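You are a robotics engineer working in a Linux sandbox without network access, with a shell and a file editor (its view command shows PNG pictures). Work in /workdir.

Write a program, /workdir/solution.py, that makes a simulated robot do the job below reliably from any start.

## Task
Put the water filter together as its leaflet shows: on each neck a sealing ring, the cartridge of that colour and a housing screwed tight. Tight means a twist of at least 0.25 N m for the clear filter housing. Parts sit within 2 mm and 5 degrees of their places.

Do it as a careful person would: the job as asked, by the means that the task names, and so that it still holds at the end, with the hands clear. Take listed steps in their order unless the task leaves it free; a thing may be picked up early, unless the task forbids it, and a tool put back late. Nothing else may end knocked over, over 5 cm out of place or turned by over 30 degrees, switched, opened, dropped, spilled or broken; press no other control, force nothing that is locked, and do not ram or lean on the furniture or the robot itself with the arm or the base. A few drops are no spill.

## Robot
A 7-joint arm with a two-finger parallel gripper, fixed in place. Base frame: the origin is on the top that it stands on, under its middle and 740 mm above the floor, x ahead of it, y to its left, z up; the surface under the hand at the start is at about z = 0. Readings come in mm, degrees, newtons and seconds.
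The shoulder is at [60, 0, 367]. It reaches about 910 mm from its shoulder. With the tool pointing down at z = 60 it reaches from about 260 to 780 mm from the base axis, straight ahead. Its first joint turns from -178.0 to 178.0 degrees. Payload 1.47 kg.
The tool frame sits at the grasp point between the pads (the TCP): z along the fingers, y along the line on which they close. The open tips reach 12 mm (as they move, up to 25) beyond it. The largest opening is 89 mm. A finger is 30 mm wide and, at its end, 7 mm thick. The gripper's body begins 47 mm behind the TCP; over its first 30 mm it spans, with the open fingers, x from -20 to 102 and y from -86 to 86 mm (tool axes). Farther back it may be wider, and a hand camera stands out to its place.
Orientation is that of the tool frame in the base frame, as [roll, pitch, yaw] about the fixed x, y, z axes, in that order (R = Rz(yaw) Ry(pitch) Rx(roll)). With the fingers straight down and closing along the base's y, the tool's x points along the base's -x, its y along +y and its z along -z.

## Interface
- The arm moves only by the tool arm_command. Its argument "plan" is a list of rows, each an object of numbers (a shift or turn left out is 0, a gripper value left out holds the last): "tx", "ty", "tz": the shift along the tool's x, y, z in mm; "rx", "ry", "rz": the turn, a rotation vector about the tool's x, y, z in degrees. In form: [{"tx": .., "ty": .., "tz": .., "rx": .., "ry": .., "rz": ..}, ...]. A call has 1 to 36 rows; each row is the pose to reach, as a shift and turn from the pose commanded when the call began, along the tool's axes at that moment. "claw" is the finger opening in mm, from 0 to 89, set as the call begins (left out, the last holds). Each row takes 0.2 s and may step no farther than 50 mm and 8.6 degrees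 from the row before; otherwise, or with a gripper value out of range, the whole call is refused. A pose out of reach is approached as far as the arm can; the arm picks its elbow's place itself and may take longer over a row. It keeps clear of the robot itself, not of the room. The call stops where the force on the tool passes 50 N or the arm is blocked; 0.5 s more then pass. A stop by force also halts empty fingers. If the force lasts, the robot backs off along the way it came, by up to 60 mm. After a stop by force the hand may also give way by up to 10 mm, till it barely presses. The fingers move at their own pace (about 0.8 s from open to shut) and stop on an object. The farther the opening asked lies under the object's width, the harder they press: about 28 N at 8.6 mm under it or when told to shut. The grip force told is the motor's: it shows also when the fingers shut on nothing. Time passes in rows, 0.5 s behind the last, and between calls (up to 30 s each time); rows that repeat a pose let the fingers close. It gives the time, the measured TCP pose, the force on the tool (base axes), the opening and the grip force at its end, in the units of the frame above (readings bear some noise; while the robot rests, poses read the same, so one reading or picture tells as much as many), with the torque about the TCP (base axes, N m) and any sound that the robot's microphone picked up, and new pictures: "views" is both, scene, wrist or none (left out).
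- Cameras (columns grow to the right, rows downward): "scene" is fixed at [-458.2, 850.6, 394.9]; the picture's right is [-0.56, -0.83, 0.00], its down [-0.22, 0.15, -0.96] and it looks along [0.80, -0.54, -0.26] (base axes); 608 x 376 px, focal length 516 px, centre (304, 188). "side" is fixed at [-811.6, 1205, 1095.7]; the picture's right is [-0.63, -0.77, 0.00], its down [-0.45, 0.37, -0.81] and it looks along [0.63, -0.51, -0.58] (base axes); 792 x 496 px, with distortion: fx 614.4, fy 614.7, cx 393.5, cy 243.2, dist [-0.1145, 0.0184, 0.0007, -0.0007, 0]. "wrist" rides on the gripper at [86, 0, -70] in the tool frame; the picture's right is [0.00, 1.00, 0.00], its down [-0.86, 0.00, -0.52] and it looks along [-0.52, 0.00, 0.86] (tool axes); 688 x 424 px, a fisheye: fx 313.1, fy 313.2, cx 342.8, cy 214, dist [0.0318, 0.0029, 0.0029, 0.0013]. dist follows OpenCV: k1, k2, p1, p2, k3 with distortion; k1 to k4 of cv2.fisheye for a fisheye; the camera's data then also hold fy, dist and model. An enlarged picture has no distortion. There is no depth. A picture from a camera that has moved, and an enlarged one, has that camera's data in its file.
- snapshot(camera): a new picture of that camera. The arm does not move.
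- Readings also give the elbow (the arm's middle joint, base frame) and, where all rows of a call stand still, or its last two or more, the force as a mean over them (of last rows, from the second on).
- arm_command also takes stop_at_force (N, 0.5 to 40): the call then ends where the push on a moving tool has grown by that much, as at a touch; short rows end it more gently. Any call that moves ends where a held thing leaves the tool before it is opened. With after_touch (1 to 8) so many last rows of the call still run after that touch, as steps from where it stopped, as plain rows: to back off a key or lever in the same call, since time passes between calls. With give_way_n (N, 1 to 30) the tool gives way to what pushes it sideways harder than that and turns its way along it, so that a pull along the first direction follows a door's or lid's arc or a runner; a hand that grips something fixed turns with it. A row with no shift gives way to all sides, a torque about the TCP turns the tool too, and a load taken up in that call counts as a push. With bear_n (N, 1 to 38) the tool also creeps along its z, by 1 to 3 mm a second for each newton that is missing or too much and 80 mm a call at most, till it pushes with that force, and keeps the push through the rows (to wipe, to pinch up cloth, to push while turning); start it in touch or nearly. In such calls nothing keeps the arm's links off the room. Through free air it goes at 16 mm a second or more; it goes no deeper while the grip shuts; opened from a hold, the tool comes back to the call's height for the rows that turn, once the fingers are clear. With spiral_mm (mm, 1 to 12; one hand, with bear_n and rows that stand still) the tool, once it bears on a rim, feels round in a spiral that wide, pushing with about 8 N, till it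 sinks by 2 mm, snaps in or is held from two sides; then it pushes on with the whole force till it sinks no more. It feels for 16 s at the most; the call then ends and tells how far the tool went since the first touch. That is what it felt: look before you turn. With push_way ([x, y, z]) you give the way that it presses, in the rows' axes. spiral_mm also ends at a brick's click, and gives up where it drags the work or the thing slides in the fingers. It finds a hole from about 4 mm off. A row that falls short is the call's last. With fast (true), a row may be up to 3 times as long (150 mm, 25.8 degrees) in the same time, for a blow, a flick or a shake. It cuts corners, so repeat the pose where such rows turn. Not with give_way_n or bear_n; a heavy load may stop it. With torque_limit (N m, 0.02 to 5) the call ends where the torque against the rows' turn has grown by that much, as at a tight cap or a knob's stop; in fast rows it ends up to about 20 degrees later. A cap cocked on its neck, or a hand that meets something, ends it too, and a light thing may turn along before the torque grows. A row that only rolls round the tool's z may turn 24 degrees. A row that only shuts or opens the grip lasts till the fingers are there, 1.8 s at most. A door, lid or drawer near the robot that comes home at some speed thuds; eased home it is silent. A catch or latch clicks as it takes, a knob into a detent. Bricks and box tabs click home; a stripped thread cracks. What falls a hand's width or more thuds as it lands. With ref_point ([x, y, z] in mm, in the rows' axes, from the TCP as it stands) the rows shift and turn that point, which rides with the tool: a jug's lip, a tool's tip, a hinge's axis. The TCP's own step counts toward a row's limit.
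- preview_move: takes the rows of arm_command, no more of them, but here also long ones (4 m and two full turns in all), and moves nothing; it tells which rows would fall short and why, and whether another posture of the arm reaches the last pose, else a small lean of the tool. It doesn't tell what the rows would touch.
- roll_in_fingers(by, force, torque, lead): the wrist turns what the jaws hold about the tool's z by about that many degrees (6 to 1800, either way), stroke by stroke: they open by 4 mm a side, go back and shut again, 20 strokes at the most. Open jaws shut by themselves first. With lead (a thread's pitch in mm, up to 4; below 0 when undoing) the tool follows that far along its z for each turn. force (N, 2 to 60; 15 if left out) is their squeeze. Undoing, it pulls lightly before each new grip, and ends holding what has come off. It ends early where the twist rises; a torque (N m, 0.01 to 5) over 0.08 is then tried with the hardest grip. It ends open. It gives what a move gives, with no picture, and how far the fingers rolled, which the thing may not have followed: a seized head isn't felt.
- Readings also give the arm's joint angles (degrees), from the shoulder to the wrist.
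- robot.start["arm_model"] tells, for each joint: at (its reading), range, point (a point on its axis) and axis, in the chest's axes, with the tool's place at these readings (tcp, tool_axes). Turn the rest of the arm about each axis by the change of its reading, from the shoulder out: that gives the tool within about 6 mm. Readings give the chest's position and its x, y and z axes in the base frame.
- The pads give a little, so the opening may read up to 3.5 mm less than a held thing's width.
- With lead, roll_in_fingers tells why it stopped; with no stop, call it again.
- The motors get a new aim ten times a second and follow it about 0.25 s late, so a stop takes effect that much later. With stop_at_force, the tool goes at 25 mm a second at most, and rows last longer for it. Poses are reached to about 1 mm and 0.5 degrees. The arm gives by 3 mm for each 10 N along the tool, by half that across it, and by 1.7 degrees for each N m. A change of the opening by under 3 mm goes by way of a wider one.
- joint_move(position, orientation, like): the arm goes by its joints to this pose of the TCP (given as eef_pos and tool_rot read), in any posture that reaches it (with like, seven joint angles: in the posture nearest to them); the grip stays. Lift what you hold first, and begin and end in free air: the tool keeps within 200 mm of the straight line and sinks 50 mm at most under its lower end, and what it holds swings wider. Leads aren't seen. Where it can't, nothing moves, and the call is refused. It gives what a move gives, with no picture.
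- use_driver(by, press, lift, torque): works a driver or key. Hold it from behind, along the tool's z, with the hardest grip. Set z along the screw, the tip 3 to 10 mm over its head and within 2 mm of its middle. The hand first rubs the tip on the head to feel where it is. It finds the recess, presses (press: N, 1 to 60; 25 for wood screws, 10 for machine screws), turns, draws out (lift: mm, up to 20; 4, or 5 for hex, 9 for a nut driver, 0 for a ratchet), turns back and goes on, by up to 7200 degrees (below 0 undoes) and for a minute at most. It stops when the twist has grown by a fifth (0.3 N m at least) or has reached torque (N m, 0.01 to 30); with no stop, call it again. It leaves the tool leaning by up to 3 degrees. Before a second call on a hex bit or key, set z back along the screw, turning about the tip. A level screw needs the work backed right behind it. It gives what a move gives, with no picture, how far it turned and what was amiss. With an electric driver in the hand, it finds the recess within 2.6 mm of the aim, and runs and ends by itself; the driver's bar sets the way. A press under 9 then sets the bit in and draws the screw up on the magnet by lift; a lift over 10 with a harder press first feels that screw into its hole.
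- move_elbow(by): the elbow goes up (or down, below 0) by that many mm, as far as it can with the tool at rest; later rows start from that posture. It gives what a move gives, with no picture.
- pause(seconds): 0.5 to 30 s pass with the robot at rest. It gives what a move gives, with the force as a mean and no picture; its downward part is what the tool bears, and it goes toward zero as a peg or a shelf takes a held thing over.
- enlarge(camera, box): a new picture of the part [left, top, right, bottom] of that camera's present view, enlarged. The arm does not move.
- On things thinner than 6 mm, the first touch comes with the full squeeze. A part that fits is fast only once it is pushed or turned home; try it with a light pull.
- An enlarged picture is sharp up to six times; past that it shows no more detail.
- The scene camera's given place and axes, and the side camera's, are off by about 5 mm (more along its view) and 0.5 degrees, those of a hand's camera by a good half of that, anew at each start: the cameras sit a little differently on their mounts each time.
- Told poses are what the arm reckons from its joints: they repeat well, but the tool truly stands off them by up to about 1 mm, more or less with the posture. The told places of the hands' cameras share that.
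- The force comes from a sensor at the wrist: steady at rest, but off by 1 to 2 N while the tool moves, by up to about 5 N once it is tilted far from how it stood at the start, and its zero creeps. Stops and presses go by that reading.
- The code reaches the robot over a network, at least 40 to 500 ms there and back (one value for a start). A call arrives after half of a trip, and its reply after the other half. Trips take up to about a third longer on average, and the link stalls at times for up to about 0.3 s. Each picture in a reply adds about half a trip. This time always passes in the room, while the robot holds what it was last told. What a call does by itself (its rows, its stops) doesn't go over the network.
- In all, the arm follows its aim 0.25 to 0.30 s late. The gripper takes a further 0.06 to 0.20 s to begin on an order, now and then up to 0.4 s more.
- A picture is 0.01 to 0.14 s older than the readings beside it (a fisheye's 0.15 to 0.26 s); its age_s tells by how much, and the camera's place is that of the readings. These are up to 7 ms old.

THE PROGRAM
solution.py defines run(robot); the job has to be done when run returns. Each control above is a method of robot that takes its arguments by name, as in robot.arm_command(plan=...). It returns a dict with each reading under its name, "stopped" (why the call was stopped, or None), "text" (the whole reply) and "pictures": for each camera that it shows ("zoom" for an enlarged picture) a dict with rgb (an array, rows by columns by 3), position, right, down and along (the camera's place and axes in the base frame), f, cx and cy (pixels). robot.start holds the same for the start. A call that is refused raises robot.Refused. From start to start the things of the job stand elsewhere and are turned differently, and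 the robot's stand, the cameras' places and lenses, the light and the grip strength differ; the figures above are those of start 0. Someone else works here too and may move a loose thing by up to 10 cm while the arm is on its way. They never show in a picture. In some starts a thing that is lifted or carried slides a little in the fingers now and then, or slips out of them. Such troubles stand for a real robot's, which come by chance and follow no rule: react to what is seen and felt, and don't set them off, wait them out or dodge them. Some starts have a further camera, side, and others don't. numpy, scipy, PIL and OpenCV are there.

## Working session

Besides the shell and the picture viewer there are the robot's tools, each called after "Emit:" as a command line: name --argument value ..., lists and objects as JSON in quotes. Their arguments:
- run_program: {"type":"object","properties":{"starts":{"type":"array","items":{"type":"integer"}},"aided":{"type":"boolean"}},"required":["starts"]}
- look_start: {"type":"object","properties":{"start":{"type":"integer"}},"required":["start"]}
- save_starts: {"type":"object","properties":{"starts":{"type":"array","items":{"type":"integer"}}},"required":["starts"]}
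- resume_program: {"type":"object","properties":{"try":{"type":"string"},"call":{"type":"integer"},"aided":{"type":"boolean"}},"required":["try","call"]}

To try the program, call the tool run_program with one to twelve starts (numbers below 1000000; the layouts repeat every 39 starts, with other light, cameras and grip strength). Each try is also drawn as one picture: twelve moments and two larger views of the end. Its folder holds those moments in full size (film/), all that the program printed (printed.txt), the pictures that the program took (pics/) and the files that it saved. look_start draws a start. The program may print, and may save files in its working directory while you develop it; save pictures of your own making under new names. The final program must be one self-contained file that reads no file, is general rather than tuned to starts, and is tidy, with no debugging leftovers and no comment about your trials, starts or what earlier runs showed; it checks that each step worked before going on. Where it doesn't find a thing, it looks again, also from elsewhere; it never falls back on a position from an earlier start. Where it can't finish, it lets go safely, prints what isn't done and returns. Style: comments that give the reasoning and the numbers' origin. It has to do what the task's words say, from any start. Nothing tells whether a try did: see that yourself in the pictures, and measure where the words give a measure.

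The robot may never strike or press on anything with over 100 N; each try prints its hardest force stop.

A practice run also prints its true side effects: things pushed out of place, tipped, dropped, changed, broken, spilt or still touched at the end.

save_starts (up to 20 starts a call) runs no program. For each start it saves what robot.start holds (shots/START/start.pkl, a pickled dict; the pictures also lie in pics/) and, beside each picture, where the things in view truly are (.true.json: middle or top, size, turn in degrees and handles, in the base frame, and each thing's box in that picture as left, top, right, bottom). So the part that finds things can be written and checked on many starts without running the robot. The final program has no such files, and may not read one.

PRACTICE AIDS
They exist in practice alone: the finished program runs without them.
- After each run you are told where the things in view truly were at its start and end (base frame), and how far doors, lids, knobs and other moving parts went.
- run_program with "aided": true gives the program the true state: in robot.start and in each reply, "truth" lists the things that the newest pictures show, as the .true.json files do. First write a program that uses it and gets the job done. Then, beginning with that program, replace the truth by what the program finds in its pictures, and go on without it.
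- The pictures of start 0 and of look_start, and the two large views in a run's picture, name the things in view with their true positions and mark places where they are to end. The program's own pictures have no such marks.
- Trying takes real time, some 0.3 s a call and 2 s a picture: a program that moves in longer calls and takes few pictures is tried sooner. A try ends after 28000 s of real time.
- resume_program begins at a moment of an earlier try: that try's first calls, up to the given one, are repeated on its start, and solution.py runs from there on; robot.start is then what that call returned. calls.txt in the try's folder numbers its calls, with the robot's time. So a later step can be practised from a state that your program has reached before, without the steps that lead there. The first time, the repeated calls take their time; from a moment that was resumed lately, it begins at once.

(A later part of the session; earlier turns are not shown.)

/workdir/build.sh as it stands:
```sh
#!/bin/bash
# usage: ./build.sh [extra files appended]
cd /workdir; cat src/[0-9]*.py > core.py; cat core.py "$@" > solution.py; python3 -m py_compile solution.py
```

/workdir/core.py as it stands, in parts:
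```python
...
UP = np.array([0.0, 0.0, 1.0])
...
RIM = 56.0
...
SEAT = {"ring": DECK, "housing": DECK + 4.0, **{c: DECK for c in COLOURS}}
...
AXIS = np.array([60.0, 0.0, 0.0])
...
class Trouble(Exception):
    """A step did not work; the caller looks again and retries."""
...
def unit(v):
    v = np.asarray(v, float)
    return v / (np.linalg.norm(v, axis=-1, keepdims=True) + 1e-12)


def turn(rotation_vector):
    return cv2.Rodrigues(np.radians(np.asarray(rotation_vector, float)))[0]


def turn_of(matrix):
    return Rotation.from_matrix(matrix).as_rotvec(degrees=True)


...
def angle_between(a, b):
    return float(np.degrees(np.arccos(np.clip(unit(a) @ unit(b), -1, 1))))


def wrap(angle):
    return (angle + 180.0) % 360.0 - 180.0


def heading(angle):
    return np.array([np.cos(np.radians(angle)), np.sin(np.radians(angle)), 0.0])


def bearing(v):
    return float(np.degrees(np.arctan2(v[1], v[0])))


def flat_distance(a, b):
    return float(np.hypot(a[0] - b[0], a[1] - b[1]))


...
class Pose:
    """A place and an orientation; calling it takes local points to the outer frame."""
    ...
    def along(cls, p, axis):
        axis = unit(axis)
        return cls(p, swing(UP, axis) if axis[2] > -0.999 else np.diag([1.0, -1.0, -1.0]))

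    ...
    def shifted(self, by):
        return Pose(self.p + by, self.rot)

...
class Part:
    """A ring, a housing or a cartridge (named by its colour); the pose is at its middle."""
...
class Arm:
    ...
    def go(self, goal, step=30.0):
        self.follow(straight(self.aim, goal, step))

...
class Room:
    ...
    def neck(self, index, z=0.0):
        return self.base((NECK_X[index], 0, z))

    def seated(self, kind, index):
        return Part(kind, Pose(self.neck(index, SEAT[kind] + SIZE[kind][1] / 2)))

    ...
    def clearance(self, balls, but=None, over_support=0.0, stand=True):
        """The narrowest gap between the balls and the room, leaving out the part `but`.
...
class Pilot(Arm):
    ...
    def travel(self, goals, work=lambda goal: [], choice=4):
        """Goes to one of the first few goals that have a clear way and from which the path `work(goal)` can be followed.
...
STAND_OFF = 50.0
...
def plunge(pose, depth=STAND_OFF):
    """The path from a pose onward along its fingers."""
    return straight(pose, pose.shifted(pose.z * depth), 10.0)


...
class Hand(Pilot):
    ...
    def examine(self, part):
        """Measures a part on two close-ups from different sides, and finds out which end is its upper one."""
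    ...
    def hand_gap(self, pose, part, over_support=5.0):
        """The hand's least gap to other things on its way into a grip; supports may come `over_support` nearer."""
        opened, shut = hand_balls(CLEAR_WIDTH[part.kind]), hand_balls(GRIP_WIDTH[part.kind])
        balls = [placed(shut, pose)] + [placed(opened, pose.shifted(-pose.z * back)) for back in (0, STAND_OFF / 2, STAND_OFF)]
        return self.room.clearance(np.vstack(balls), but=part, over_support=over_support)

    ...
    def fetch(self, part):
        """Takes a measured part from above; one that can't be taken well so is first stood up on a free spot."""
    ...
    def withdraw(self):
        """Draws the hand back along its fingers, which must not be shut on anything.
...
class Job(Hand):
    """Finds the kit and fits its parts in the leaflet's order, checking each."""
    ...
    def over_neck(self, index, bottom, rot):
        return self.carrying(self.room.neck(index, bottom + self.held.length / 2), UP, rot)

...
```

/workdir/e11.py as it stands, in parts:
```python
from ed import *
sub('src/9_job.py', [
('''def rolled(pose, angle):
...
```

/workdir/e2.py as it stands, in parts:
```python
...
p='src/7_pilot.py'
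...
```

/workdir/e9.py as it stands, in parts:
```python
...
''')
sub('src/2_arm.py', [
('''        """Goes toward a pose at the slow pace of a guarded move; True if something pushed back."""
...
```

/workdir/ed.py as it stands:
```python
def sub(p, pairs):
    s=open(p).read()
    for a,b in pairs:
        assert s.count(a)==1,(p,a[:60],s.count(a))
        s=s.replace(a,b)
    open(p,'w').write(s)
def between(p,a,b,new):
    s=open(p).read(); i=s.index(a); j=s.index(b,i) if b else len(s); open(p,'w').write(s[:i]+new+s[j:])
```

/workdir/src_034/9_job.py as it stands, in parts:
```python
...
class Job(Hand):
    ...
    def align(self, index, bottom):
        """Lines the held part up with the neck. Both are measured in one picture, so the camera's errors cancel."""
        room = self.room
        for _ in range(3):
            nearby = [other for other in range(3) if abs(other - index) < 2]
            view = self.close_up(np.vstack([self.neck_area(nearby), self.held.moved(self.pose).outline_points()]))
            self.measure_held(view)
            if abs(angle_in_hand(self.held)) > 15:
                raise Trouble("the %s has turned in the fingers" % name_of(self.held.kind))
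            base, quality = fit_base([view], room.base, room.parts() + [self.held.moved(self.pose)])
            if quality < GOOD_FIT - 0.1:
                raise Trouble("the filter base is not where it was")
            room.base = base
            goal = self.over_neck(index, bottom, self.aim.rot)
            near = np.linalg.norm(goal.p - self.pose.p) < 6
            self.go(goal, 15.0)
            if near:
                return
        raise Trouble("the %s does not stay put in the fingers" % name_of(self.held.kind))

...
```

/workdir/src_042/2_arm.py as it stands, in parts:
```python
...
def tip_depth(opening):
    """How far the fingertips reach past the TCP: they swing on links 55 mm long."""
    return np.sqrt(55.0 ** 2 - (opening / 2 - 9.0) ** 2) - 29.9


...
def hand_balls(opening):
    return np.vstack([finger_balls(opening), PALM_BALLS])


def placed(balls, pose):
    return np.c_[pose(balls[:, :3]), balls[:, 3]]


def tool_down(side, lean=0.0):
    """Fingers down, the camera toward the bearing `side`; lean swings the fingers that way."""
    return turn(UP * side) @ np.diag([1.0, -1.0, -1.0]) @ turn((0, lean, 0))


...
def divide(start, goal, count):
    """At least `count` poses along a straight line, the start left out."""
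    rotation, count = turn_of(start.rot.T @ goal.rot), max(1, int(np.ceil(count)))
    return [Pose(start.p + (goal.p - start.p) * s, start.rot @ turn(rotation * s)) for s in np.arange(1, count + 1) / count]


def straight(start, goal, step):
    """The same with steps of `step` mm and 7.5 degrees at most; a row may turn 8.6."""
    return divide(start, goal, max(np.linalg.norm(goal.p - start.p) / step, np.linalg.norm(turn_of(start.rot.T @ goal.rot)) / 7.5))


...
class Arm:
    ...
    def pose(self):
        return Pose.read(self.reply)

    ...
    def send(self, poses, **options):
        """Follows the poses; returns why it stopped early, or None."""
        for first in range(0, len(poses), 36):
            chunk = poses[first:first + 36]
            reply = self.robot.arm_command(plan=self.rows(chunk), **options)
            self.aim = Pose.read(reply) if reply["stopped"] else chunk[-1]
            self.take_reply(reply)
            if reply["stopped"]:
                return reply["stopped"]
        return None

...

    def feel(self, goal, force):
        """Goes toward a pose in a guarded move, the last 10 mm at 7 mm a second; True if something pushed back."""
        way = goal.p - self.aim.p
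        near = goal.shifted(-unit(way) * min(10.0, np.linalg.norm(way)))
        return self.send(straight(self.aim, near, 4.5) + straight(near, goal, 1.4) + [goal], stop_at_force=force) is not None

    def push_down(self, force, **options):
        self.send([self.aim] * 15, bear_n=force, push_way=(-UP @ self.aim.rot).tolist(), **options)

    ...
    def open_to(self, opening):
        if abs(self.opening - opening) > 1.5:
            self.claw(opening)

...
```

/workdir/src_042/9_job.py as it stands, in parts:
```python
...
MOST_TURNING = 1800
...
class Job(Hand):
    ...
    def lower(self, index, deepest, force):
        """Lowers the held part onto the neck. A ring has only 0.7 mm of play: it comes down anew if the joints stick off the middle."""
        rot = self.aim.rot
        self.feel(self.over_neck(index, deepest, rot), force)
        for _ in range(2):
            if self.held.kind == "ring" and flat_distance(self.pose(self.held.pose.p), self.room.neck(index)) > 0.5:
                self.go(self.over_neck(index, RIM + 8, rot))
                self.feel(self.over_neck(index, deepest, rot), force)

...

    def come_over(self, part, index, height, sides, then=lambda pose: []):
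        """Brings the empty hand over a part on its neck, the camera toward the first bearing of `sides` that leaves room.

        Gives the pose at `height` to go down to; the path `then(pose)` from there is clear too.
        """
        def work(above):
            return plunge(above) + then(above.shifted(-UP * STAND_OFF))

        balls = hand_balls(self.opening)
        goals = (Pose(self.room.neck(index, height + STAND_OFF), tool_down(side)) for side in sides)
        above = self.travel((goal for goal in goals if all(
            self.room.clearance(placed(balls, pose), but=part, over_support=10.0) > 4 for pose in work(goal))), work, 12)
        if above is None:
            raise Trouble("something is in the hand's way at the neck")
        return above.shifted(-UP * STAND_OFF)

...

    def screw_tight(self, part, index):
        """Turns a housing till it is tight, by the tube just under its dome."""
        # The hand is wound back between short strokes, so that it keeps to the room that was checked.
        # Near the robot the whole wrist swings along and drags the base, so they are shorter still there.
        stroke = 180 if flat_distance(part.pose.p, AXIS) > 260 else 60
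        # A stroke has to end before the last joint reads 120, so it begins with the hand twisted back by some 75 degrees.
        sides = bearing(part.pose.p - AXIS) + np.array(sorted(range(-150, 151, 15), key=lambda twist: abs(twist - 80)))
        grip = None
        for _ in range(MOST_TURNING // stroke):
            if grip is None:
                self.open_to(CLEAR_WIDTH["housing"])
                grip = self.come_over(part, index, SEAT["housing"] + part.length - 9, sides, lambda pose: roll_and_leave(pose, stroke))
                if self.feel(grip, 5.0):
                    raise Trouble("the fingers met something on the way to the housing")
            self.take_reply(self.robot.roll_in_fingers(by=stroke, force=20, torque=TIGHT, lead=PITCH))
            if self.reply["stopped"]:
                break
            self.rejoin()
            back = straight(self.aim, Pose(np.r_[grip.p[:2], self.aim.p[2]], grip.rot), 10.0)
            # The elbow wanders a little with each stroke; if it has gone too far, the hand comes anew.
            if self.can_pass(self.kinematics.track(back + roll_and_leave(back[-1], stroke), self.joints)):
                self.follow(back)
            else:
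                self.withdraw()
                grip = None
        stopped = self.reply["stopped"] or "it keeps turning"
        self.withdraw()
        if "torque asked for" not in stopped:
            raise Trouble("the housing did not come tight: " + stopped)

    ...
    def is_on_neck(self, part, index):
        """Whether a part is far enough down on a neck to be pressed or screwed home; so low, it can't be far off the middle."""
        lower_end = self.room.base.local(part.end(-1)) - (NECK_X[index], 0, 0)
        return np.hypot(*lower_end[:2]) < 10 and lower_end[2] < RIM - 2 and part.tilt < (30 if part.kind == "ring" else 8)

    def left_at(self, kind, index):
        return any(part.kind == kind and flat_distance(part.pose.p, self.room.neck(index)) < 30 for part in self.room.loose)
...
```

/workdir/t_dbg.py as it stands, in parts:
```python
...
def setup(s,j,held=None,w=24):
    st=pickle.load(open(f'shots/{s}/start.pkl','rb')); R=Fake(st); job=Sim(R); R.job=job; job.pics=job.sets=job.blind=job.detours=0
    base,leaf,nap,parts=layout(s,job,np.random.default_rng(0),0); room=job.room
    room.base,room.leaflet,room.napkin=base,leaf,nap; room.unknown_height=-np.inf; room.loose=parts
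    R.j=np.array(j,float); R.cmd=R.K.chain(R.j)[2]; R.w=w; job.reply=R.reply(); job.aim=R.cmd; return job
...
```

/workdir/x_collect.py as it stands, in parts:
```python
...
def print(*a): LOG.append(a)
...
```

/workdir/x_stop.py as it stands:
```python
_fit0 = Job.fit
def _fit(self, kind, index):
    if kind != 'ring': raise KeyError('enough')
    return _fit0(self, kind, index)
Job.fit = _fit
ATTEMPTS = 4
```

View /workdir/m.png

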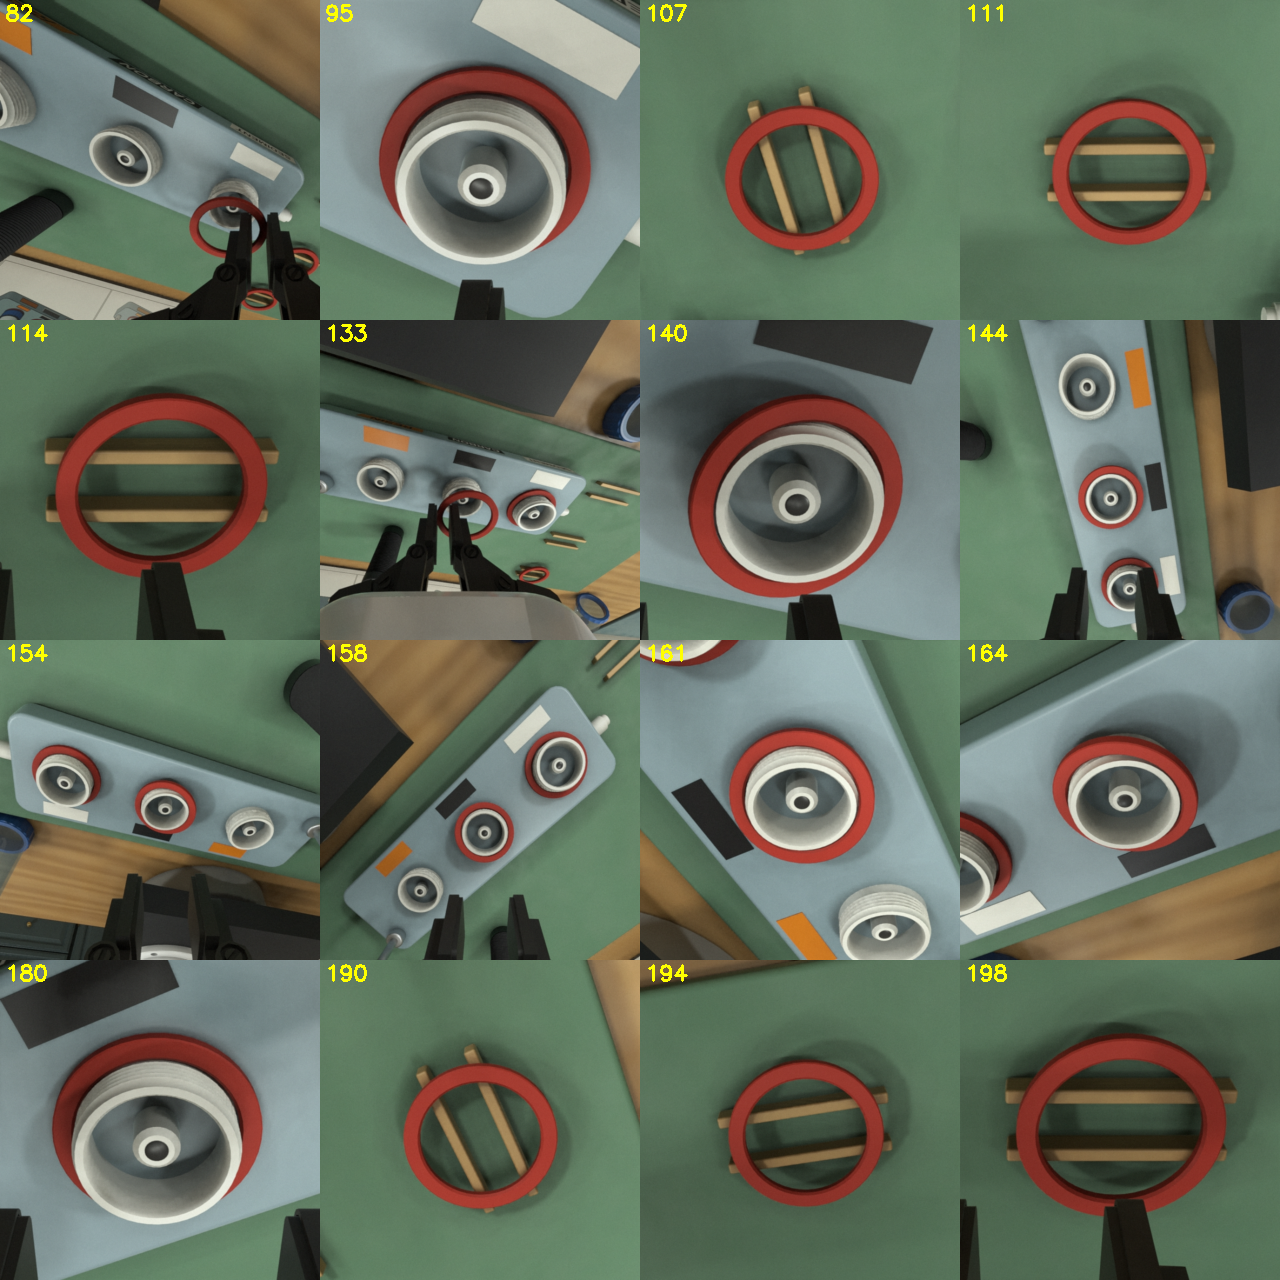

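```bash
cd /workdir && sed -n 139,142p runs/043_start171/calls.txt; tail -4 runs/044_start171/calls.txt; grep -h -B1 "push_down (10" runs/038*/log.txt | cut -c1-250 | grep -v "^--" | sed 's/ J \[[^]]*\]//' | head -24; grep -h -B12 "passed its limit" runs/0[3-9]*/log.txt | cut -c1-200 | tail -14
```

```text
139 239.2 s arm_command
140 243.8 s arm_command
141 246.4 s arm_command
142 246.7 s preview_move
138 234.9 s preview_move
139 237.2 s arm_command
140 241.7 s arm_command
141 245.5 s arm_command
  96   144  294   feel (P[306.3  -2.4  73.2]/y-107.0/l0) -> True | P[306.4  -2.   80.1]/y-107.0/l0 w46.1 F [-0.3 -0.5  0.3] stopped in row 14: the force on the tool changed by as much as was asked; the commanded
  97   148  304   push_down (10.00) -> None | P[306.6  -2.4  66.9]/y-107.0/l0 w46.3 F [-0.5  0.2  9.5] None
 208   320  654   feel (P[ 186.1 -121.8   73.2]/y-149.5/l0) -> False | P[ 185.4 -122.    73.3]/y-149.6/l0 w46.1 F [ 0.3 -0.1  0. ] None
 209   324  666   push_down (10.00) -> None | P[ 185.9 -122.    67.4]/y-149.3/l0 w46.1 F [-0.7  0.3  7.8] None
 277   438  799   feel (P[ 151.7 -157.4   73.4]/y-98.4/l0) -> False | P[ 152.2 -157.1   73.6]/y-98.0/l0 w45.9 F [0.  0.  0.1] None
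 278   442  808   push_down (10.00) -> None | P[ 151.9 -157.8   64.7]/y-98.3/l0 w52.9 F [-1.9 -0.3  9.5] None
  86   148  254   feel (P[ 415.7 -218.9   73.1]/y58.7/l0) -> False | P[ 416.2 -219.    73.4]/y58.5/l0 w46.0 F [ 0.3 -0.6  0.5] None
  87   152  265   push_down (10.00) -> None | P[ 416.5 -218.7   66.7]/y58.6/l1 w47.2 F [-1.4  1.6 10.7] None
  77   109  200   feel (P[ 414.3 -219.7   73.3]/y-95.0/l0) -> False | P[ 413.8 -219.6   73.4]/y-95.1/l0 w45.9 F [0.  0.2 0.2] None
  78   112  211   push_down (10.00) -> None | P[ 414.7 -219.8   67.5]/y-94.8/l0 w45.2 F [-2.2  2.3 10.1] None
 149   226  428   feel (P[ 244.2 -219.6   73.3]/y-37.6/l0) -> False | P[ 244.1 -220.1   72.7]/y-37.3/l0 w45.9 F [-0.2  0.3  0.3] None
 150   230  439   push_down (10.00) -> None | P[ 244.8 -219.2   67.5]/y-37.2/l0 w45.6 F [-3.   2.2 11.7] None
  68   106  196   feel (P[ 413.9 -219.8   73.4]/y-101.6/l0) -> False | P[ 414.1 -220.2   73.3]/y-101.5/l0 w46.0 F [ 0.  -0.3  0. ] None
  69   109  206   push_down (10.00) -> None | P[ 414.9 -220.3   66.9]/y-101.3/l0 w47.3 F [-1.9  2.2 10.3] None
 111   175  329   feel (P[ 329.3 -220.1   73.4]/y32.4/l0) -> False | P[ 329.  -219.9   74.2]/y32.4/l0 w46.0 F [-0.3 -0.4 -0.1] None
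 112   179  340   push_down (10.00) -> None | P[ 329.7 -220.5   66.8]/y32.4/l0 w47.3 F [-3.   0.  11.2] None
  80   138  241   feel (P[ 415.6 -217.9   73.3]/y47.6/l0) -> False | P[ 415.8 -218.1   73.9]/y47.8/l0 w46.1 F [0.2 0.3 0. ] None
  81   142  252   push_down (10.00) -> None | P[ 416.9 -219.3   66.5]/y47.8/l1 w46.4 F [-1.5  0.9  9.8] None
 293   440  819   feel (P[245.1 -62.3  73.4]/y-173.7/l0) -> False | P[244.8 -62.2  73.3]/y-174.0/l0 w46.0 F [ 0.1 -0.2  0.2] None
 294   444  827   push_down (10.00) -> None | P[243.6 -62.4  67.1]/y-174.0/l0 w46.5 F [-0.4 -0.4  9.9] None
 458   748 1073   fit_part  -> (ring@[  32.9 -351.9   55.2]/[-53.   0. -22.], 0.49)
 458   748 1073   fit_part  -> (ring@[  14.6 -352.3   60.7]/[-57.   0.   2.], 0.30)
 458   748 1073   fit_part  -> (ring@[  13.9 -352.    61.2]/[-57.   0.   7.], 0.49)
 458   748 1073   fit_part  -> (ring@[  15.1 -351.9   60.4]/[-56.   0. -10.], 0.23)
 458   748 1073   fit_part  -> (ring@[  15.1 -351.9   60.4]/[-55.   0.  17.], 0.18)
 458   748 1073   fit_part  -> (ring@[  15.3 -352.    65.3]/[-54.   0. -19.], 0.47)
 458   748 1074   fit_part  -> (ring@[  37.  -351.2   51. ]/[-57.   0.   3.], 0.24)
 458   748 1074   fit_part  -> (ring@[  35.2 -351.3   51.6]/[-54.   0.  20.], 0.43)
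 458   748 1074   fit_part  -> (ring@[  32.3 -351.7   52.8]/[-57.   0.  -8.], 0.40)
 458   748 1074   fit_part  -> (ring@[  32.7 -351.7   51.7]/[-53.   0.  22.], 0.45)
 458   748 1074   fit_part  -> (ring@[  32.6 -351.6   50.9]/[-54.   0. -19.], 0.38)
 458   748 1074   held ring@[-2.2 20.7 14.8]/[ 36.   0. -45.] => ring@[-7.9 20.  22.3]/[ 20.   0. -54.]
 459   748 1080   STOP stopped in row 4: the force on the tool passed its limit at 50 N (the readings are from after the stop); the commanded pose is now the measured one
 459   754 1080  !set_down Trouble('the arm did not arrive: stopped in row 4: the force on the tool passed its limit at 50 N (the readings are from after the stop); the commanded pose is now the measu
```

```bash
cd /workdir && export OMP_NUM_THREADS=1 OPENBLAS_NUM_THREADS=1 && python3 - <<'E'
from ed import *
sub('src/2_arm.py', [
('''        """Follows the poses; returns why it stopped early, or None."""
''','''        """Follows the poses; returns why it stopped early, or None. A row may step 50 mm and 8.6 degrees at most."""
        poses = [pose for a, b in zip([self.aim] + poses, poses) for pose in straight(a, b, 48.0, 8.2)]
'''),
('''def straight(start, goal, step):
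    """The same with steps of `step` mm and 7.5 degrees at most; a row may turn 8.6."""
    return divide(start, goal, max(np.linalg.norm(goal.p - start.p) / step, np.linalg.norm(turn_of(start.rot.T @ goal.rot)) / 7.5))
''','''def straight(start, goal, step, angle=7.5):
    """The same with steps of `step` mm and `angle` degrees at most."""
    return divide(start, goal, max(np.linalg.norm(goal.p - start.p) / step, np.linalg.norm(turn_of(start.rot.T @ goal.rot)) / angle))
'''),
('''    def feel(self, goal, force):
        """Goes toward a pose in a guarded move, the last 10 mm at 7 mm a second; True if something pushed back."""
        way = goal.p - self.aim.p
        near = goal.shifted(-unit(way) * min(10.0, np.linalg.norm(way)))
''','''    def feel(self, goal, force, slow=10.0):
        """Goes toward a pose in a guarded move, the last `slow` mm at 7 mm a second; True if something pushed back."""
        way = goal.p - self.aim.p
        near = goal.shifted(-unit(way) * min(slow, np.linalg.norm(way)))
'''),
])
between('src/9_job.py','    def come_over(','    def screw_tight(','''    def come_over(self, part, ends, then=lambda pose: []):
        """Brings the empty hand over a part on its neck, ready to go down to the first of the poses `ends` that leaves room.

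        Gives that pose; the path `then(pose)` from there is clear too.
        """
        def work(above):
            return plunge(above) + then(above.shifted(above.z * STAND_OFF))

        balls = hand_balls(self.opening)
        goals = (end.shifted(-end.z * STAND_OFF) for end in ends)
        above = self.travel((goal for goal in goals if all(
            self.room.clearance(placed(balls, pose), but=part, over_support=10.0) > 4 for pose in work(goal))), work, 12)
        if above is None:
            raise Trouble("something is in the hand's way at the neck")
        return above.shifted(above.z * STAND_OFF)

    def press_home(self, part, index):
        """Presses a cartridge down by its top, or a ring that hangs askew by its high side, the neck between the fingers."""
        opening = 46.0 if part.kind == "ring" else 0.0
        self.open_to(opening)
        top, across = self.room.seated(part.kind, index).end(1), bearing(part.pose.z) + 90
        sides = sorted(across + np.arange(0, 360, 15), key=lambda side: abs(heading(side - across)[1]))
        # Near the robot the hand gets that low only if it leans outward. A ring jams at 10 degrees, so half of that still frees it.
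        leans = [turn(heading(bearing(top - AXIS) + 90) * lean) for lean in (0, 2.5, 5)]
        end = self.come_over(part, (Pose(top + lean @ UP * tip_depth(opening), lean @ tool_down(side)) for lean in leans for side in sides))
        if part.kind == "ring":
            self.feel(end.shifted(end.z), 12.0, slow=20.0)
        else:
            self.feel(end, 4.0)
            self.push_down(20.0)
        self.withdraw()

''')
sub('src/9_job.py', [
('''        grip = None
        for _ in range(MOST_TURNING // stroke):
''','''        grips = [Pose(self.room.neck(index, SEAT["housing"] + part.length - 9), tool_down(side)) for side in sides]
        grip = None
        for _ in range(MOST_TURNING // stroke):
'''),
('''self.come_over(part, index, SEAT["housing"] + part.length - 9, sides, lambda''','''self.come_over(part, grips, lambda'''),
('''        """Whether a part is far enough down on a neck to be pressed or screwed home; so low, it can't be far off the middle."""
''','''        """Whether a part is far enough down on a neck to be pressed or screwed home; so low, it can't be far off the middle.

        From some 20 degrees on, a ring's high side lies on the neck's rim and can't be pressed past it.
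        """
'''),
('''(30 if part.kind == "ring" else 8)''','''(20 if part.kind == "ring" else 8)'''),
('''        for _ in range(2):
            self.examine(part)
            if not self.is_on_neck''','''        for _ in range(3):
            self.examine(part)
            if not self.is_on_neck'''),
])
E
./build.sh && cat > t_press.py <<'E'
import sys; A=sys.argv[1:]
from t_dbg import *
seen=set()
for s in map(int,A):
  job=setup(s,[0,-20,0,140,0,50,0],w=46); room=job.room
  key=tuple(room.base.p.round())
  out=[]
  for idx in range(3):
    r=flat_distance(room.neck(idx),AXIS)
    if r>235 or (key,idx) in seen: continue
    seen.add((key,idx))
    for low in (0,60,120):
      job=setup(s,[0,-20,0,140,0,50,0],w=46); room=job.room
      room.loose=[p for p in room.loose if p.kind!='ring']; room.stacks=[['ring'] if i!=idx else [] for i in range(3)]
      part=Part('ring',Pose.along(room.neck(idx,51),turn(heading(low+90)*12)@UP)); room.loose.append(part); t=time.time(); got=[]
      f=job.feel; job.feel=lambda g,*a,**k:(got.append(g),f(g,*a,**k),got.append(job.joints))
      try: job.press_home(part,idx); print(s,idx,'r%.0f'%r,'low',low,'lean %.1f'%angle_between(got[0].z,-UP),'off %.0f'%abs(wrap(2*(got[0].yaw-90-low))/2),got[1],'lev %.0f'%job.robot.lev,'%.0fs'%(time.time()-t),flush=True)
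      except Trouble as e: print(s,idx,'r%.0f'%r,low,'FAIL',e,flush=True)
E
(timeout 550 python3 t_press.py 36 1 2 6 7 12 13 16 > p1.txt 2>&1 & timeout 550 python3 t_press.py 24 25 26 32 21 27 29 30 15 18 > p2.txt 2>&1; wait); cat p1.txt p2.txt
```

```text
36 1 r205 low 0 lean 0.0 off 30 [ 160.  -40. -107.  165.   92.  -38. -103.] lev 39 5s
36 1 r205 low 60 lean 0.0 off 60 [ 160.  -40. -107.  165.   92.  -38.  -73.] lev 38 5s
36 1 r205 low 120 lean 0.0 off 30 [ 160.  -40. -107.  165.   92.  -38. -103.] lev 39 4s
36 2 r165 low 0 lean 2.5 off 60 [ 136.  -37. -104.  171.   92.  -35.  -33.] lev 34 4s
36 2 r165 low 60 lean 2.5 off 15 [ 136.  -36. -104.  171.   93.  -34.  -48.] lev 33 5s
36 2 r165 low 120 lean 2.5 off 45 [ 136.  -36. -104.  171.   93.  -34.  -48.] lev 33 5s
1 1 r224 low 0 lean 0.0 off 30 [-58.  32.  66. 160. 101. -30.  22.] lev 33 4s
1 1 r224 low 60 lean 0.0 off 45 [-57.  31.  65. 160. 102. -29.  67.] lev 32 5s
1 1 r224 low 120 lean 0.0 off 15 [-57.  31.  65. 160. 102. -29.  67.] lev 32 4s
1 2 r184 low 0 lean 0.0 off 75 [  94.  -31. -106.  170.   90.  -30.   60.] lev 28 4s
1 2 r184 low 60 lean 0.0 off 45 [  94.  -31. -106.  170.   90.  -30.   60.] lev 28 5s
1 2 r184 low 120 lean 0.0 off 15 [  94.  -31. -106.  170.   90.  -30.   60.] lev 28 5s
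2 0 r215 low 0 lean 0.0 off 60 [ 110.  -44. -107.  163.   92.  -42.  -65.] lev 43 4s
2 0 r215 low 60 lean 0.0 off 15 [ 110.  -44. -107.  163.   92.  -42.  -80.] lev 43 4s
2 0 r215 low 120 lean 0.0 off 45 [ 110.  -44. -107.  163.   92.  -42.  -80.] lev 43 4s
2 1 r180 low 0 lean 0.0 off 45 [  83.  -48. -104.  171.   85.  -47.  -65.] lev 43 5s
2 1 r180 low 60 lean 0.0 off 0 [  83.  -48. -104.  171.   85.  -47.  -80.] lev 43 5s
2 1 r180 low 120 lean 0.0 off 45 [  83.  -47. -104.  171.   85.  -46.   -4.] lev 42 4s
2 2 r183 low 0 lean 2.5 off 0 [  74.  -24. -117.  164.  108.  -22.  117.] lev 27 6s
2 2 r183 low 60 lean 2.5 off 60 [  74.  -24. -117.  164.  108.  -22.  117.] lev 27 6s
2 2 r183 low 120 lean 2.5 off 60 [  74.  -24. -117.  164.  108.  -22.  117.] lev 27 5s
6 1 r197 low 0 lean 0.0 off 15 [ 104.  -35. -107.  167.   92.  -33.    6.] lev 32 4s
6 1 r197 low 60 lean 0.0 off 45 [ 104.  -35. -107.  167.   92.  -34.  -24.] lev 33 6s
6 1 r197 low 120 lean 0.0 off 45 [ 104.  -35. -107.  167.   92.  -33.    6.] lev 32 5s
6 2 r177 low 0 lean 2.5 off 60 [  77.  -37. -106.  168.   95.  -35.   23.] lev 36 4s
6 2 r177 low 60 lean 2.5 off 60 [  77.  -37. -106.  168.   95.  -35.   23.] lev 36 4s
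6 2 r177 low 120 lean 2.5 off 0 [  77.  -37. -106.  168.   95.  -35.   23.] lev 36 4s
12 0 r191 low 0 lean 0.0 off 45 [  98.  -37. -106.  169.   90.  -36.  -56.] lev 34 4s
12 0 r191 low 60 lean 0.0 off 15 [  98.  -38. -105.  169.   90.  -36.  -86.] lev 35 5s
12 0 r191 low 120 lean 0.0 off 45 [  99.  -36. -106.  169.   90.  -35.    4.] lev 33 4s
12 1 r177 low 0 lean 2.5 off 45 [  71.  -40. -105.  168.   94.  -38.  -86.] lev 38 5s
12 1 r177 low 60 lean 2.5 off 15 [  74.  -34. -107.  168.   97.  -32.   62.] lev 33 6s
12 1 r177 low 120 lean 2.5 off 15 [  72.  -37. -106.  168.   95.  -35.   33.] lev 36 5s
12 2 r202 low 0 lean 0.0 off 15 [  47.  -39. -107.  166.   91.  -37.  -80.] lev 37 5s
12 2 r202 low 60 lean 0.0 off 45 [  47.  -39. -107.  166.   91.  -37.  -80.] lev 37 5s
12 2 r202 low 120 lean 0.0 off 75 [  47.  -39. -107.  166.   91.  -37.  -80.] lev 37 5s
24 1 r224 low 0 lean 0.0 off 30 [-58.  32.  66. 160. 101. -29.  22.] lev 33 4s
24 1 r224 low 60 lean 0.0 off 45 [-57.  31.  65. 160. 102. -28.  66.] lev 32 4s
24 1 r224 low 120 lean 0.0 off 30 [-58.  32.  66. 160. 101. -29.  22.] lev 33 4s
24 2 r184 low 0 lean 0.0 off 60 [  94.  -32. -106.  170.   90.  -30.   45.] lev 28 4s
24 2 r184 low 60 lean 0.0 off 60 [  94.  -32. -106.  170.   90.  -30.   45.] lev 28 6s
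24 2 r184 low 120 lean 0.0 off 0 [  94.  -32. -106.  170.   90.  -30.   45.] lev 28 4s
26 1 r197 low 0 lean 0.0 off 45 [ 105.  -33. -108.  167.   93.  -31.  126.] lev 30 3s
26 1 r197 low 60 lean 0.0 off 15 [ 105.  -33. -108.  167.   93.  -31.  126.] lev 30 5s
26 1 r197 low 120 lean 0.0 off 30 [ 108.  -29. -110.  167.   95.  -27.   80.] lev 27 5s
26 2 r177 low 0 lean 2.5 off 90 [  77.  -37. -106.  168.   95.  -35.   53.] lev 36 4s
26 2 r177 low 60 lean 2.5 off 30 [  77.  -37. -106.  168.   95.  -35.   53.] lev 36 4s
26 2 r177 low 120 lean 2.5 off 30 [  77.  -37. -106.  168.   95.  -35.   53.] lev 36 4s
21 0 r226 low 0 lean 0.0 off 30 [ -27.   30.  -64.  159. -103.  -27.  -43.] lev 31 4s
21 0 r226 low 60 lean 0.0 off 45 [ -27.   30.  -64.  159. -103.  -28.    2.] lev 32 4s
21 0 r226 low 120 lean 0.0 off 15 [ -27.   30.  -64.  159. -103.  -27.  -28.] lev 32 4s
21 1 r221 low 0 lean 0.0 off 30 [ -51.   27.  -62.  160. -104.  -25.  -65.] lev 29 5s
21 1 r221 low 60 lean 0.0 off 45 [ -50.   28.  -63.  160. -104.  -26.  -20.] lev 29 5s
21 1 r221 low 120 lean 0.0 off 0 [ -51.   28.  -63.  160. -104.  -25.  -35.] lev 29 5s
27 1 r220 low 0 lean 0.0 off 30 [ -39.   27.  -62.  160. -105.  -24.  -52.] lev 28 5s
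27 1 r220 low 60 lean 0.0 off 45 [ -37.   28.  -63.  160. -103.  -26.   -8.] lev 29 6s
27 1 r220 low 120 lean 0.0 off 0 [ -38.   27.  -62.  160. -104.  -25.  -22.] lev 29 5s
27 2 r228 low 0 lean 0.0 off 75 [ -59.   30.  -63.  158. -104.  -27.  -28.] lev 32 5s
27 2 r228 low 60 lean 0.0 off 45 [ -59.   30.  -63.  158. -104.  -27.  -28.] lev 32 5s
27 2 r228 low 120 lean 0.0 off 15 [ -59.   30.  -63.  158. -104.  -27.  -28.] lev 32 5s
15 1 r230 low 0 lean 0.0 off 15 [  16.  -25. -112.  167.  -83.   23. -120.] lev 33 2s
15 1 r230 low 60 lean 0.0 off 15 [ -22.   32.  -65.  158. -102.  -29.   36.] lev 34 5s
15 1 r230 low 120 lean 0.0 off 30 [ -23.   32.  -65.  158. -102.  -29.   21.] lev 33 5s
15 2 r220 low 0 lean 0.0 off 45 [ -48.   27.  -62.  160. -104.  -25. -136.] lev 28 5s
15 2 r220 low 60 lean 0.0 off 15 [ -48.   27.  -62.  160. -104.  -25. -136.] lev 28 5s
15 2 r220 low 120 lean 0.0 off 45 [ -44.   30.  -66.  161. -101.  -28.  101.] lev 31 6s
```

```bash
cd /workdir && export OMP_NUM_THREADS=1 OPENBLAS_NUM_THREADS=1 && cat > t_retake.py <<'E'
import sys; A=sys.argv[1:]
from t_dbg import *
for s,idx in [tuple(map(int,a.split(','))) for a in A]:
    for low in (0,90,180,270):
      job=setup(s,[0,-20,0,140,0,50,0],w=46); room=job.room; r=flat_distance(room.neck(idx),AXIS)
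      room.loose=[p for p in room.loose if p.kind!='ring']; room.stacks=[['ring'] if i!=idx else [] for i in range(3)]
      part=Part('ring',Pose.along(room.neck(idx,53.3)+heading(low)*3,turn(heading(low+90)*25)@UP)); room.loose.append(part); t=time.time(); got=[]
      f=job.feel; job.feel=lambda g,*a,**k:(got.append(g),f(g,*a,**k))[1]
      try:
        job.fetch(part); g=got[0]; o=g((0,0,23))-part.pose.p
        print(s,idx,'r%.0f'%r,'low-vs-out %.0f'%wrap(low-bearing(room.neck(idx)-AXIS)),'lean %.0f'%angle_between(g.z,-UP),'grip from high %.0f'%wrap(bearing(o)-low-180),'gap %.1f'%job.hand_gap(g,part),'sets',job.sets,'%.0fs'%(time.time()-t),flush=True)
      except Trouble as e: print(s,idx,'r%.0f'%r,'low-vs-out %.0f'%wrap(low-bearing(room.neck(idx)-AXIS)),'FAIL',e,'%.0fs'%(time.time()-t),flush=True)
E
(timeout 550 python3 t_retake.py 36,2 36,1 18,1 3,2 > p1.txt 2>&1 & timeout 550 python3 t_retake.py 12,1 1,2 0,0 3,1 > p2.txt 2>&1; wait); cat p1.txt p2.txt
```

```text
36 2 r165 low-vs-out -16 lean 25 grip from high 0 gap 1.7 sets 0 0s
36 2 r165 low-vs-out 74 lean 25 grip from high -16 gap 0.4 sets 0 2s
36 2 r165 low-vs-out 164 lean 0 grip from high 46 gap 5.9 sets 1 7s
36 2 r165 low-vs-out -106 lean 0 grip from high -16 gap 8.2 sets 1 7s
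36 1 r205 low-vs-out -39 lean 25 grip from high 0 gap 1.7 sets 0 0s
36 1 r205 low-vs-out 51 lean 25 grip from high 0 gap 1.7 sets 0 0s
36 1 r205 low-vs-out 141 lean 0 grip from high -46 gap 5.9 sets 1 7s
36 1 r205 low-vs-out -129 lean 25 grip from high -16 gap 0.4 sets 0 3s
18 1 r230 low-vs-out 72 lean 25 grip from high 0 gap 1.7 sets 0 0s
18 1 r230 low-vs-out 162 lean 0 grip from high 46 gap 5.9 sets 1 4s
18 1 r230 low-vs-out -108 lean 25 grip from high -16 gap 0.4 sets 0 1s
18 1 r230 low-vs-out -18 lean 25 grip from high 0 gap 1.7 sets 0 0s
3 2 r287 low-vs-out 50 lean 25 grip from high 0 gap 1.7 sets 0 0s
3 2 r287 low-vs-out 140 lean 25 grip from high 0 gap 1.7 sets 0 1s
3 2 r287 low-vs-out -130 lean 0 grip from high 0 gap 8.5 sets 1 2s
3 2 r287 low-vs-out -40 lean 25 grip from high 0 gap 1.7 sets 0 0s
12 1 r177 low-vs-out 49 lean 25 grip from high 0 gap 1.6 sets 0 0s
12 1 r177 low-vs-out 139 lean 0 grip from high -16 gap 8.2 sets 1 5s
12 1 r177 low-vs-out -131 lean 0 grip from high 0 gap 8.5 sets 1 5s
12 1 r177 low-vs-out -41 lean 25 grip from high 0 gap 1.7 sets 0 1s
1 2 r184 low-vs-out 28 lean 25 grip from high 0 gap 1.7 sets 0 0s
1 2 r184 low-vs-out 118 lean 25 grip from high 16 gap 0.4 sets 0 1s
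1 2 r184 low-vs-out -152 lean 0 grip from high 46 gap 5.9 sets 1 11s
1 2 r184 low-vs-out -62 lean 25 grip from high -16 gap 0.4 sets 0 0s
0 0 r444 low-vs-out -69 lean 25 grip from high 0 gap 1.7 sets 0 0s
0 0 r444 low-vs-out 21 lean 25 grip from high 0 gap 1.7 sets 0 0s
0 0 r444 low-vs-out 111 lean 25 grip from high 0 gap 1.7 sets 0 0s
0 0 r444 low-vs-out -159 lean 25 grip from high -16 gap 0.4 sets 0 2s
3 1 r348 low-vs-out 39 lean 25 grip from high 0 gap 1.7 sets 0 0s
3 1 r348 low-vs-out 129 lean 25 grip from high 0 gap 1.7 sets 0 0s
3 1 r348 low-vs-out -141 lean 25 grip from high 0 gap 1.7 sets 0 0s
3 1 r348 low-vs-out -51 lean 25 grip from high 0 gap 1.7 sets 0 0s
```

```bash
cd /workdir && cat > x_off.py <<'E'
_lower0 = Job.lower; _DONE = set()
def _lower(self, index, deepest, force):
    _lower0(self, index, deepest, force)
    if self.held.kind == 'ring' and index not in _DONE:
        _DONE.add(index); rot = self.aim.rot
        shift = heading(self.aim.yaw + (0, 130, 250)[index]) * (2.6, 2.6, 1.2 if flat_distance(self.room.neck(index), AXIS) < 170 else 2.6)[index]
        self.go(self.over_neck(index, RIM + 8, rot).shifted(shift)); self.feel(self.over_neck(index, deepest, rot).shifted(shift), force)
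Job.lower = _lower
E
./build.sh dev_log.py x_stop.py x_off.py
```

```text
(no output)
```

Emit:
run_program --starts '[192,174,159]'

```text
start 192: the program ran to its end; ended at 727 s after 515 calls; force stops 0; side effects: none; picture: runs/045_start192/film.png
truly, at the start (base frame, mm): red sealing ring middle [184.0, 330.0, 22.0], turned 90.0 degrees; white filter cartridge middle [390.0, -43.0, 52.0], turned 109.0 degrees; red sealing ring middle [279.0, 330.0, 22.0], turned 90.0 degrees; black filter cartridge middle [321.0, -61.0, 52.0], turned 118.0 degrees; red sealing ring middle [374.0, 330.0, 22.0], turned 90.0 degrees; orange filter cartridge middle [360.0, -252.0, 52.0], turned 108.0 degrees; clear filter housing middle [45.0, 435.0, 25.0], turned 94.0 degrees; clear filter housing middle [396.0, 244.0, 63.0], turned 63.0 degrees; clear filter housing middle [222.0, 419.0, 63.0], turned -86.0 degrees; red napkin middle [262.0, 630.0, 15.0], its own corners [[311.0, 668.0, 1.0], [365.0, 616.0, 1.0], [214.0, 531.0, 6.0], [180.0, 732.0, 1.0]], 35% lying open; filter base middle [213.0, 100.0, 79.0], turned -90.0 degrees
truly, at the end (base frame, mm): red sealing ring middle [221.0, 215.0, 42.0], turned 31.0 degrees; white filter cartridge middle [390.0, -43.0, 52.0], turned 109.0 degrees; red sealing ring middle [221.0, 129.0, 42.0], turned -94.0 degrees; black filter cartridge middle [321.0, -61.0, 52.0], turned 118.0 degrees; red sealing ring middle [220.0, 45.0, 42.0], turned 26.0 degrees; orange filter cartridge middle [360.0, -252.0, 52.0], turned 108.0 degrees; clear filter housing middle [45.0, 435.0, 25.0], turned 94.0 degrees; clear filter housing middle [396.0, 244.0, 63.0], turned 63.0 degrees; clear filter housing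 middle [222.0, 419.0, 63.0], turned -86.0 degrees; filter base middle [214.0, 100.0, 79.0], turned -91.0 degrees; green parts board middle [279.0, 115.0, 10.0], turned -90.0 degrees; filter leaflet middle [544.0, 115.0, 133.0], turned -90.0 degrees
Looking again, because the ring slipped out of the fingers
Looking again, because the ring is caught on the base
Looking again, because the fingers missed the ring
Traceback (most recent call last):
  File "solution.py", line 2263, in run
    job.assemble(); job.finish()
    ~~~~~~~~~~~~^^
  File "solution.py", line 2143, in assemble
    self.fit(*self.next_step())
    ~~~~~~~~^^^^^^^^^^^^^^^^^^^
  File "solution.py", line 2269, in _fit
    if kind != 'ring': raise KeyError('enough')
                       ^^^^^^^^^^^^^^^^^^^^^^^^
KeyError: 'enough'

start 174: the program ran to its end; ended at 684 s after 466 calls; force stops 0; side effects: none; picture: runs/045_start174/film.png
truly, at the start (base frame, mm): red sealing ring middle [330.0, -184.0, 22.0], turned 0.0 degrees; white filter cartridge middle [25.0, -380.0, 52.0], turned 7.0 degrees; red sealing ring middle [330.0, -279.0, 22.0], turned 0.0 degrees; black filter cartridge middle [-243.0, -296.0, 52.0], turned 136.0 degrees; red sealing ring middle [330.0, -374.0, 22.0], turned 0.0 degrees; orange filter cartridge middle [-170.0, -228.0, 52.0], turned -95.0 degrees; clear filter housing middle [319.0, -86.0, 51.0], turned 73.0 degrees; clear filter housing middle [430.0, -279.0, 63.0], turned 0.0 degrees; clear filter housing middle [551.0, -481.0, 25.0], turned 51.0 degrees; red napkin middle [630.0, -262.0, 15.0], its own corners [[668.0, -311.0, 1.0], [616.0, -365.0, 1.0], [531.0, -214.0, 6.0], [732.0, -180.0, 1.0]], 35% lying open
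truly, at the end (base frame, mm): red sealing ring middle [216.0, -233.0, 42.0], turned -154.0 degrees; white filter cartridge middle [25.0, -380.0, 52.0], turned 7.0 degrees; red sealing ring middle [132.0, -229.0, 42.0], turned 24.0 degrees; black filter cartridge middle [-243.0, -296.0, 52.0], turned 136.0 degrees; red sealing ring middle [47.0, -223.0, 42.0], turned 154.0 degrees; orange filter cartridge middle [-170.0, -228.0, 52.0], turned -95.0 degrees; clear filter housing middle [319.0, -86.0, 51.0], turned 73.0 degrees; clear filter housing middle [430.0, -279.0, 63.0], turned 0.0 degrees; clear filter housing middle [551.0, -481.0, 25.0], turned 51.0 degrees; filter base middle [102.0, -221.0, 79.0], turned 177.0 degrees; green parts board middle [115.0, -279.0, 10.0], turned -180.0 degrees; filter leaflet middle [202.0, -553.0, 133.0], turned 180.0 degrees; blue parts board middle [115.0, -349.0, -182.0], turned 180.0 degrees; tap body middle [115.0, -149.0, -290.0], turned -180.0 degrees
Looking again, because the fingers missed the ring
Looking again, because the ring slipped out of the fingers
Traceback (most recent call last):
  File "solution.py", line 2263, in run
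    job.assemble(); job.finish()
    ~~~~~~~~~~~~^^
  File "solution.py", line 2143, in assemble
    self.fit(*self.next_step())
    ~~~~~~~~^^^^^^^^^^^^^^^^^^^
  File "solution.py", line 2269, in _fit
    if kind != 'ring': raise KeyError('enough')
                       ^^^^^^^^^^^^^^^^^^^^^^^^
KeyError: 'enough'

start 159: the program ran to its end; ended at 889 s after 587 calls; force stops 0; side effects: none; picture: runs/045_start159/film.png
truly, at the start (base frame, mm): red sealing ring middle [530.0, -184.0, 22.0], turned 0.0 degrees; white filter cartridge middle [143.0, -382.0, 52.0], turned -98.0 degrees; red sealing ring middle [530.0, -279.0, 22.0], turned 0.0 degrees; black filter cartridge middle [212.0, -411.0, 52.0], turned -119.0 degrees; red sealing ring middle [530.0, -374.0, 22.0], turned 0.0 degrees; orange filter cartridge middle [59.0, -340.0, 52.0], turned -178.0 degrees; clear filter housing middle [619.0, -100.0, 51.0], turned 138.0 degrees; clear filter housing middle [604.0, -456.0, 51.0], turned -176.0 degrees; clear filter housing middle [434.0, -347.0, 63.0], turned 176.0 degrees; filter base middle [300.0, -213.0, 79.0], turned -180.0 degrees; green parts board middle [315.0, -279.0, 10.0], turned -180.0 degrees; red napkin middle [830.0, -262.0, 15.0], its own corners [[868.0, -311.0, 1.0], [816.0, -365.0, 1.0], [731.0, -214.0, 6.0], [932.0, -180.0, 1.0]], 35% lying open
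truly, at the end (base frame, mm): red sealing ring middle [415.0, -218.0, 52.0], turned 164.0 degrees; white filter cartridge middle [143.0, -382.0, 52.0], turned -98.0 degrees; red sealing ring middle [330.0, -219.0, 42.0], turned -147.0 degrees; black filter cartridge middle [212.0, -411.0, 52.0], turned -118.0 degrees; red sealing ring middle [245.0, -219.0, 42.0], turned -120.0 degrees; orange filter cartridge middle [59.0, -340.0, 52.0], turned -178.0 degrees; clear filter housing middle [619.0, -100.0, 51.0], turned 138.0 degrees; clear filter housing middle [604.0, -456.0, 51.0], turned -176.0 degrees; clear filter housing middle [434.0, -347.0, 63.0], turned 176.0 degrees; filter base middle [300.0, -213.0, 79.0], turned -180.0 degrees; green parts board middle [315.0, -279.0, 10.0], turned -180.0 degrees; filter leaflet middle [326.0, -557.0, 133.0], turned -177.0 degrees
Looking again, because the ring slipped out of the fingers
Looking again, because the ring slipped out of the fingers
Looking again, because the fingers missed the ring
Looking again, because the fingers missed the ring
Looking again, because the ring does not go onto its neck
Traceback (most recent call last):
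  File "solution.py", line 2263, in run
    job.assemble(); job.finish()
    ~~~~~~~~~~~~^^
  File "solution.py", line 2143, in assemble
    self.fit(*self.next_step())
    ~~~~~~~~^^^^^^^^^^^^^^^^^^^
  File "solution.py", line 2269, in _fit
    if kind != 'ring': raise KeyError('enough')
                       ^^^^^^^^^^^^^^^^^^^^^^^^
KeyError: 'enough'
```

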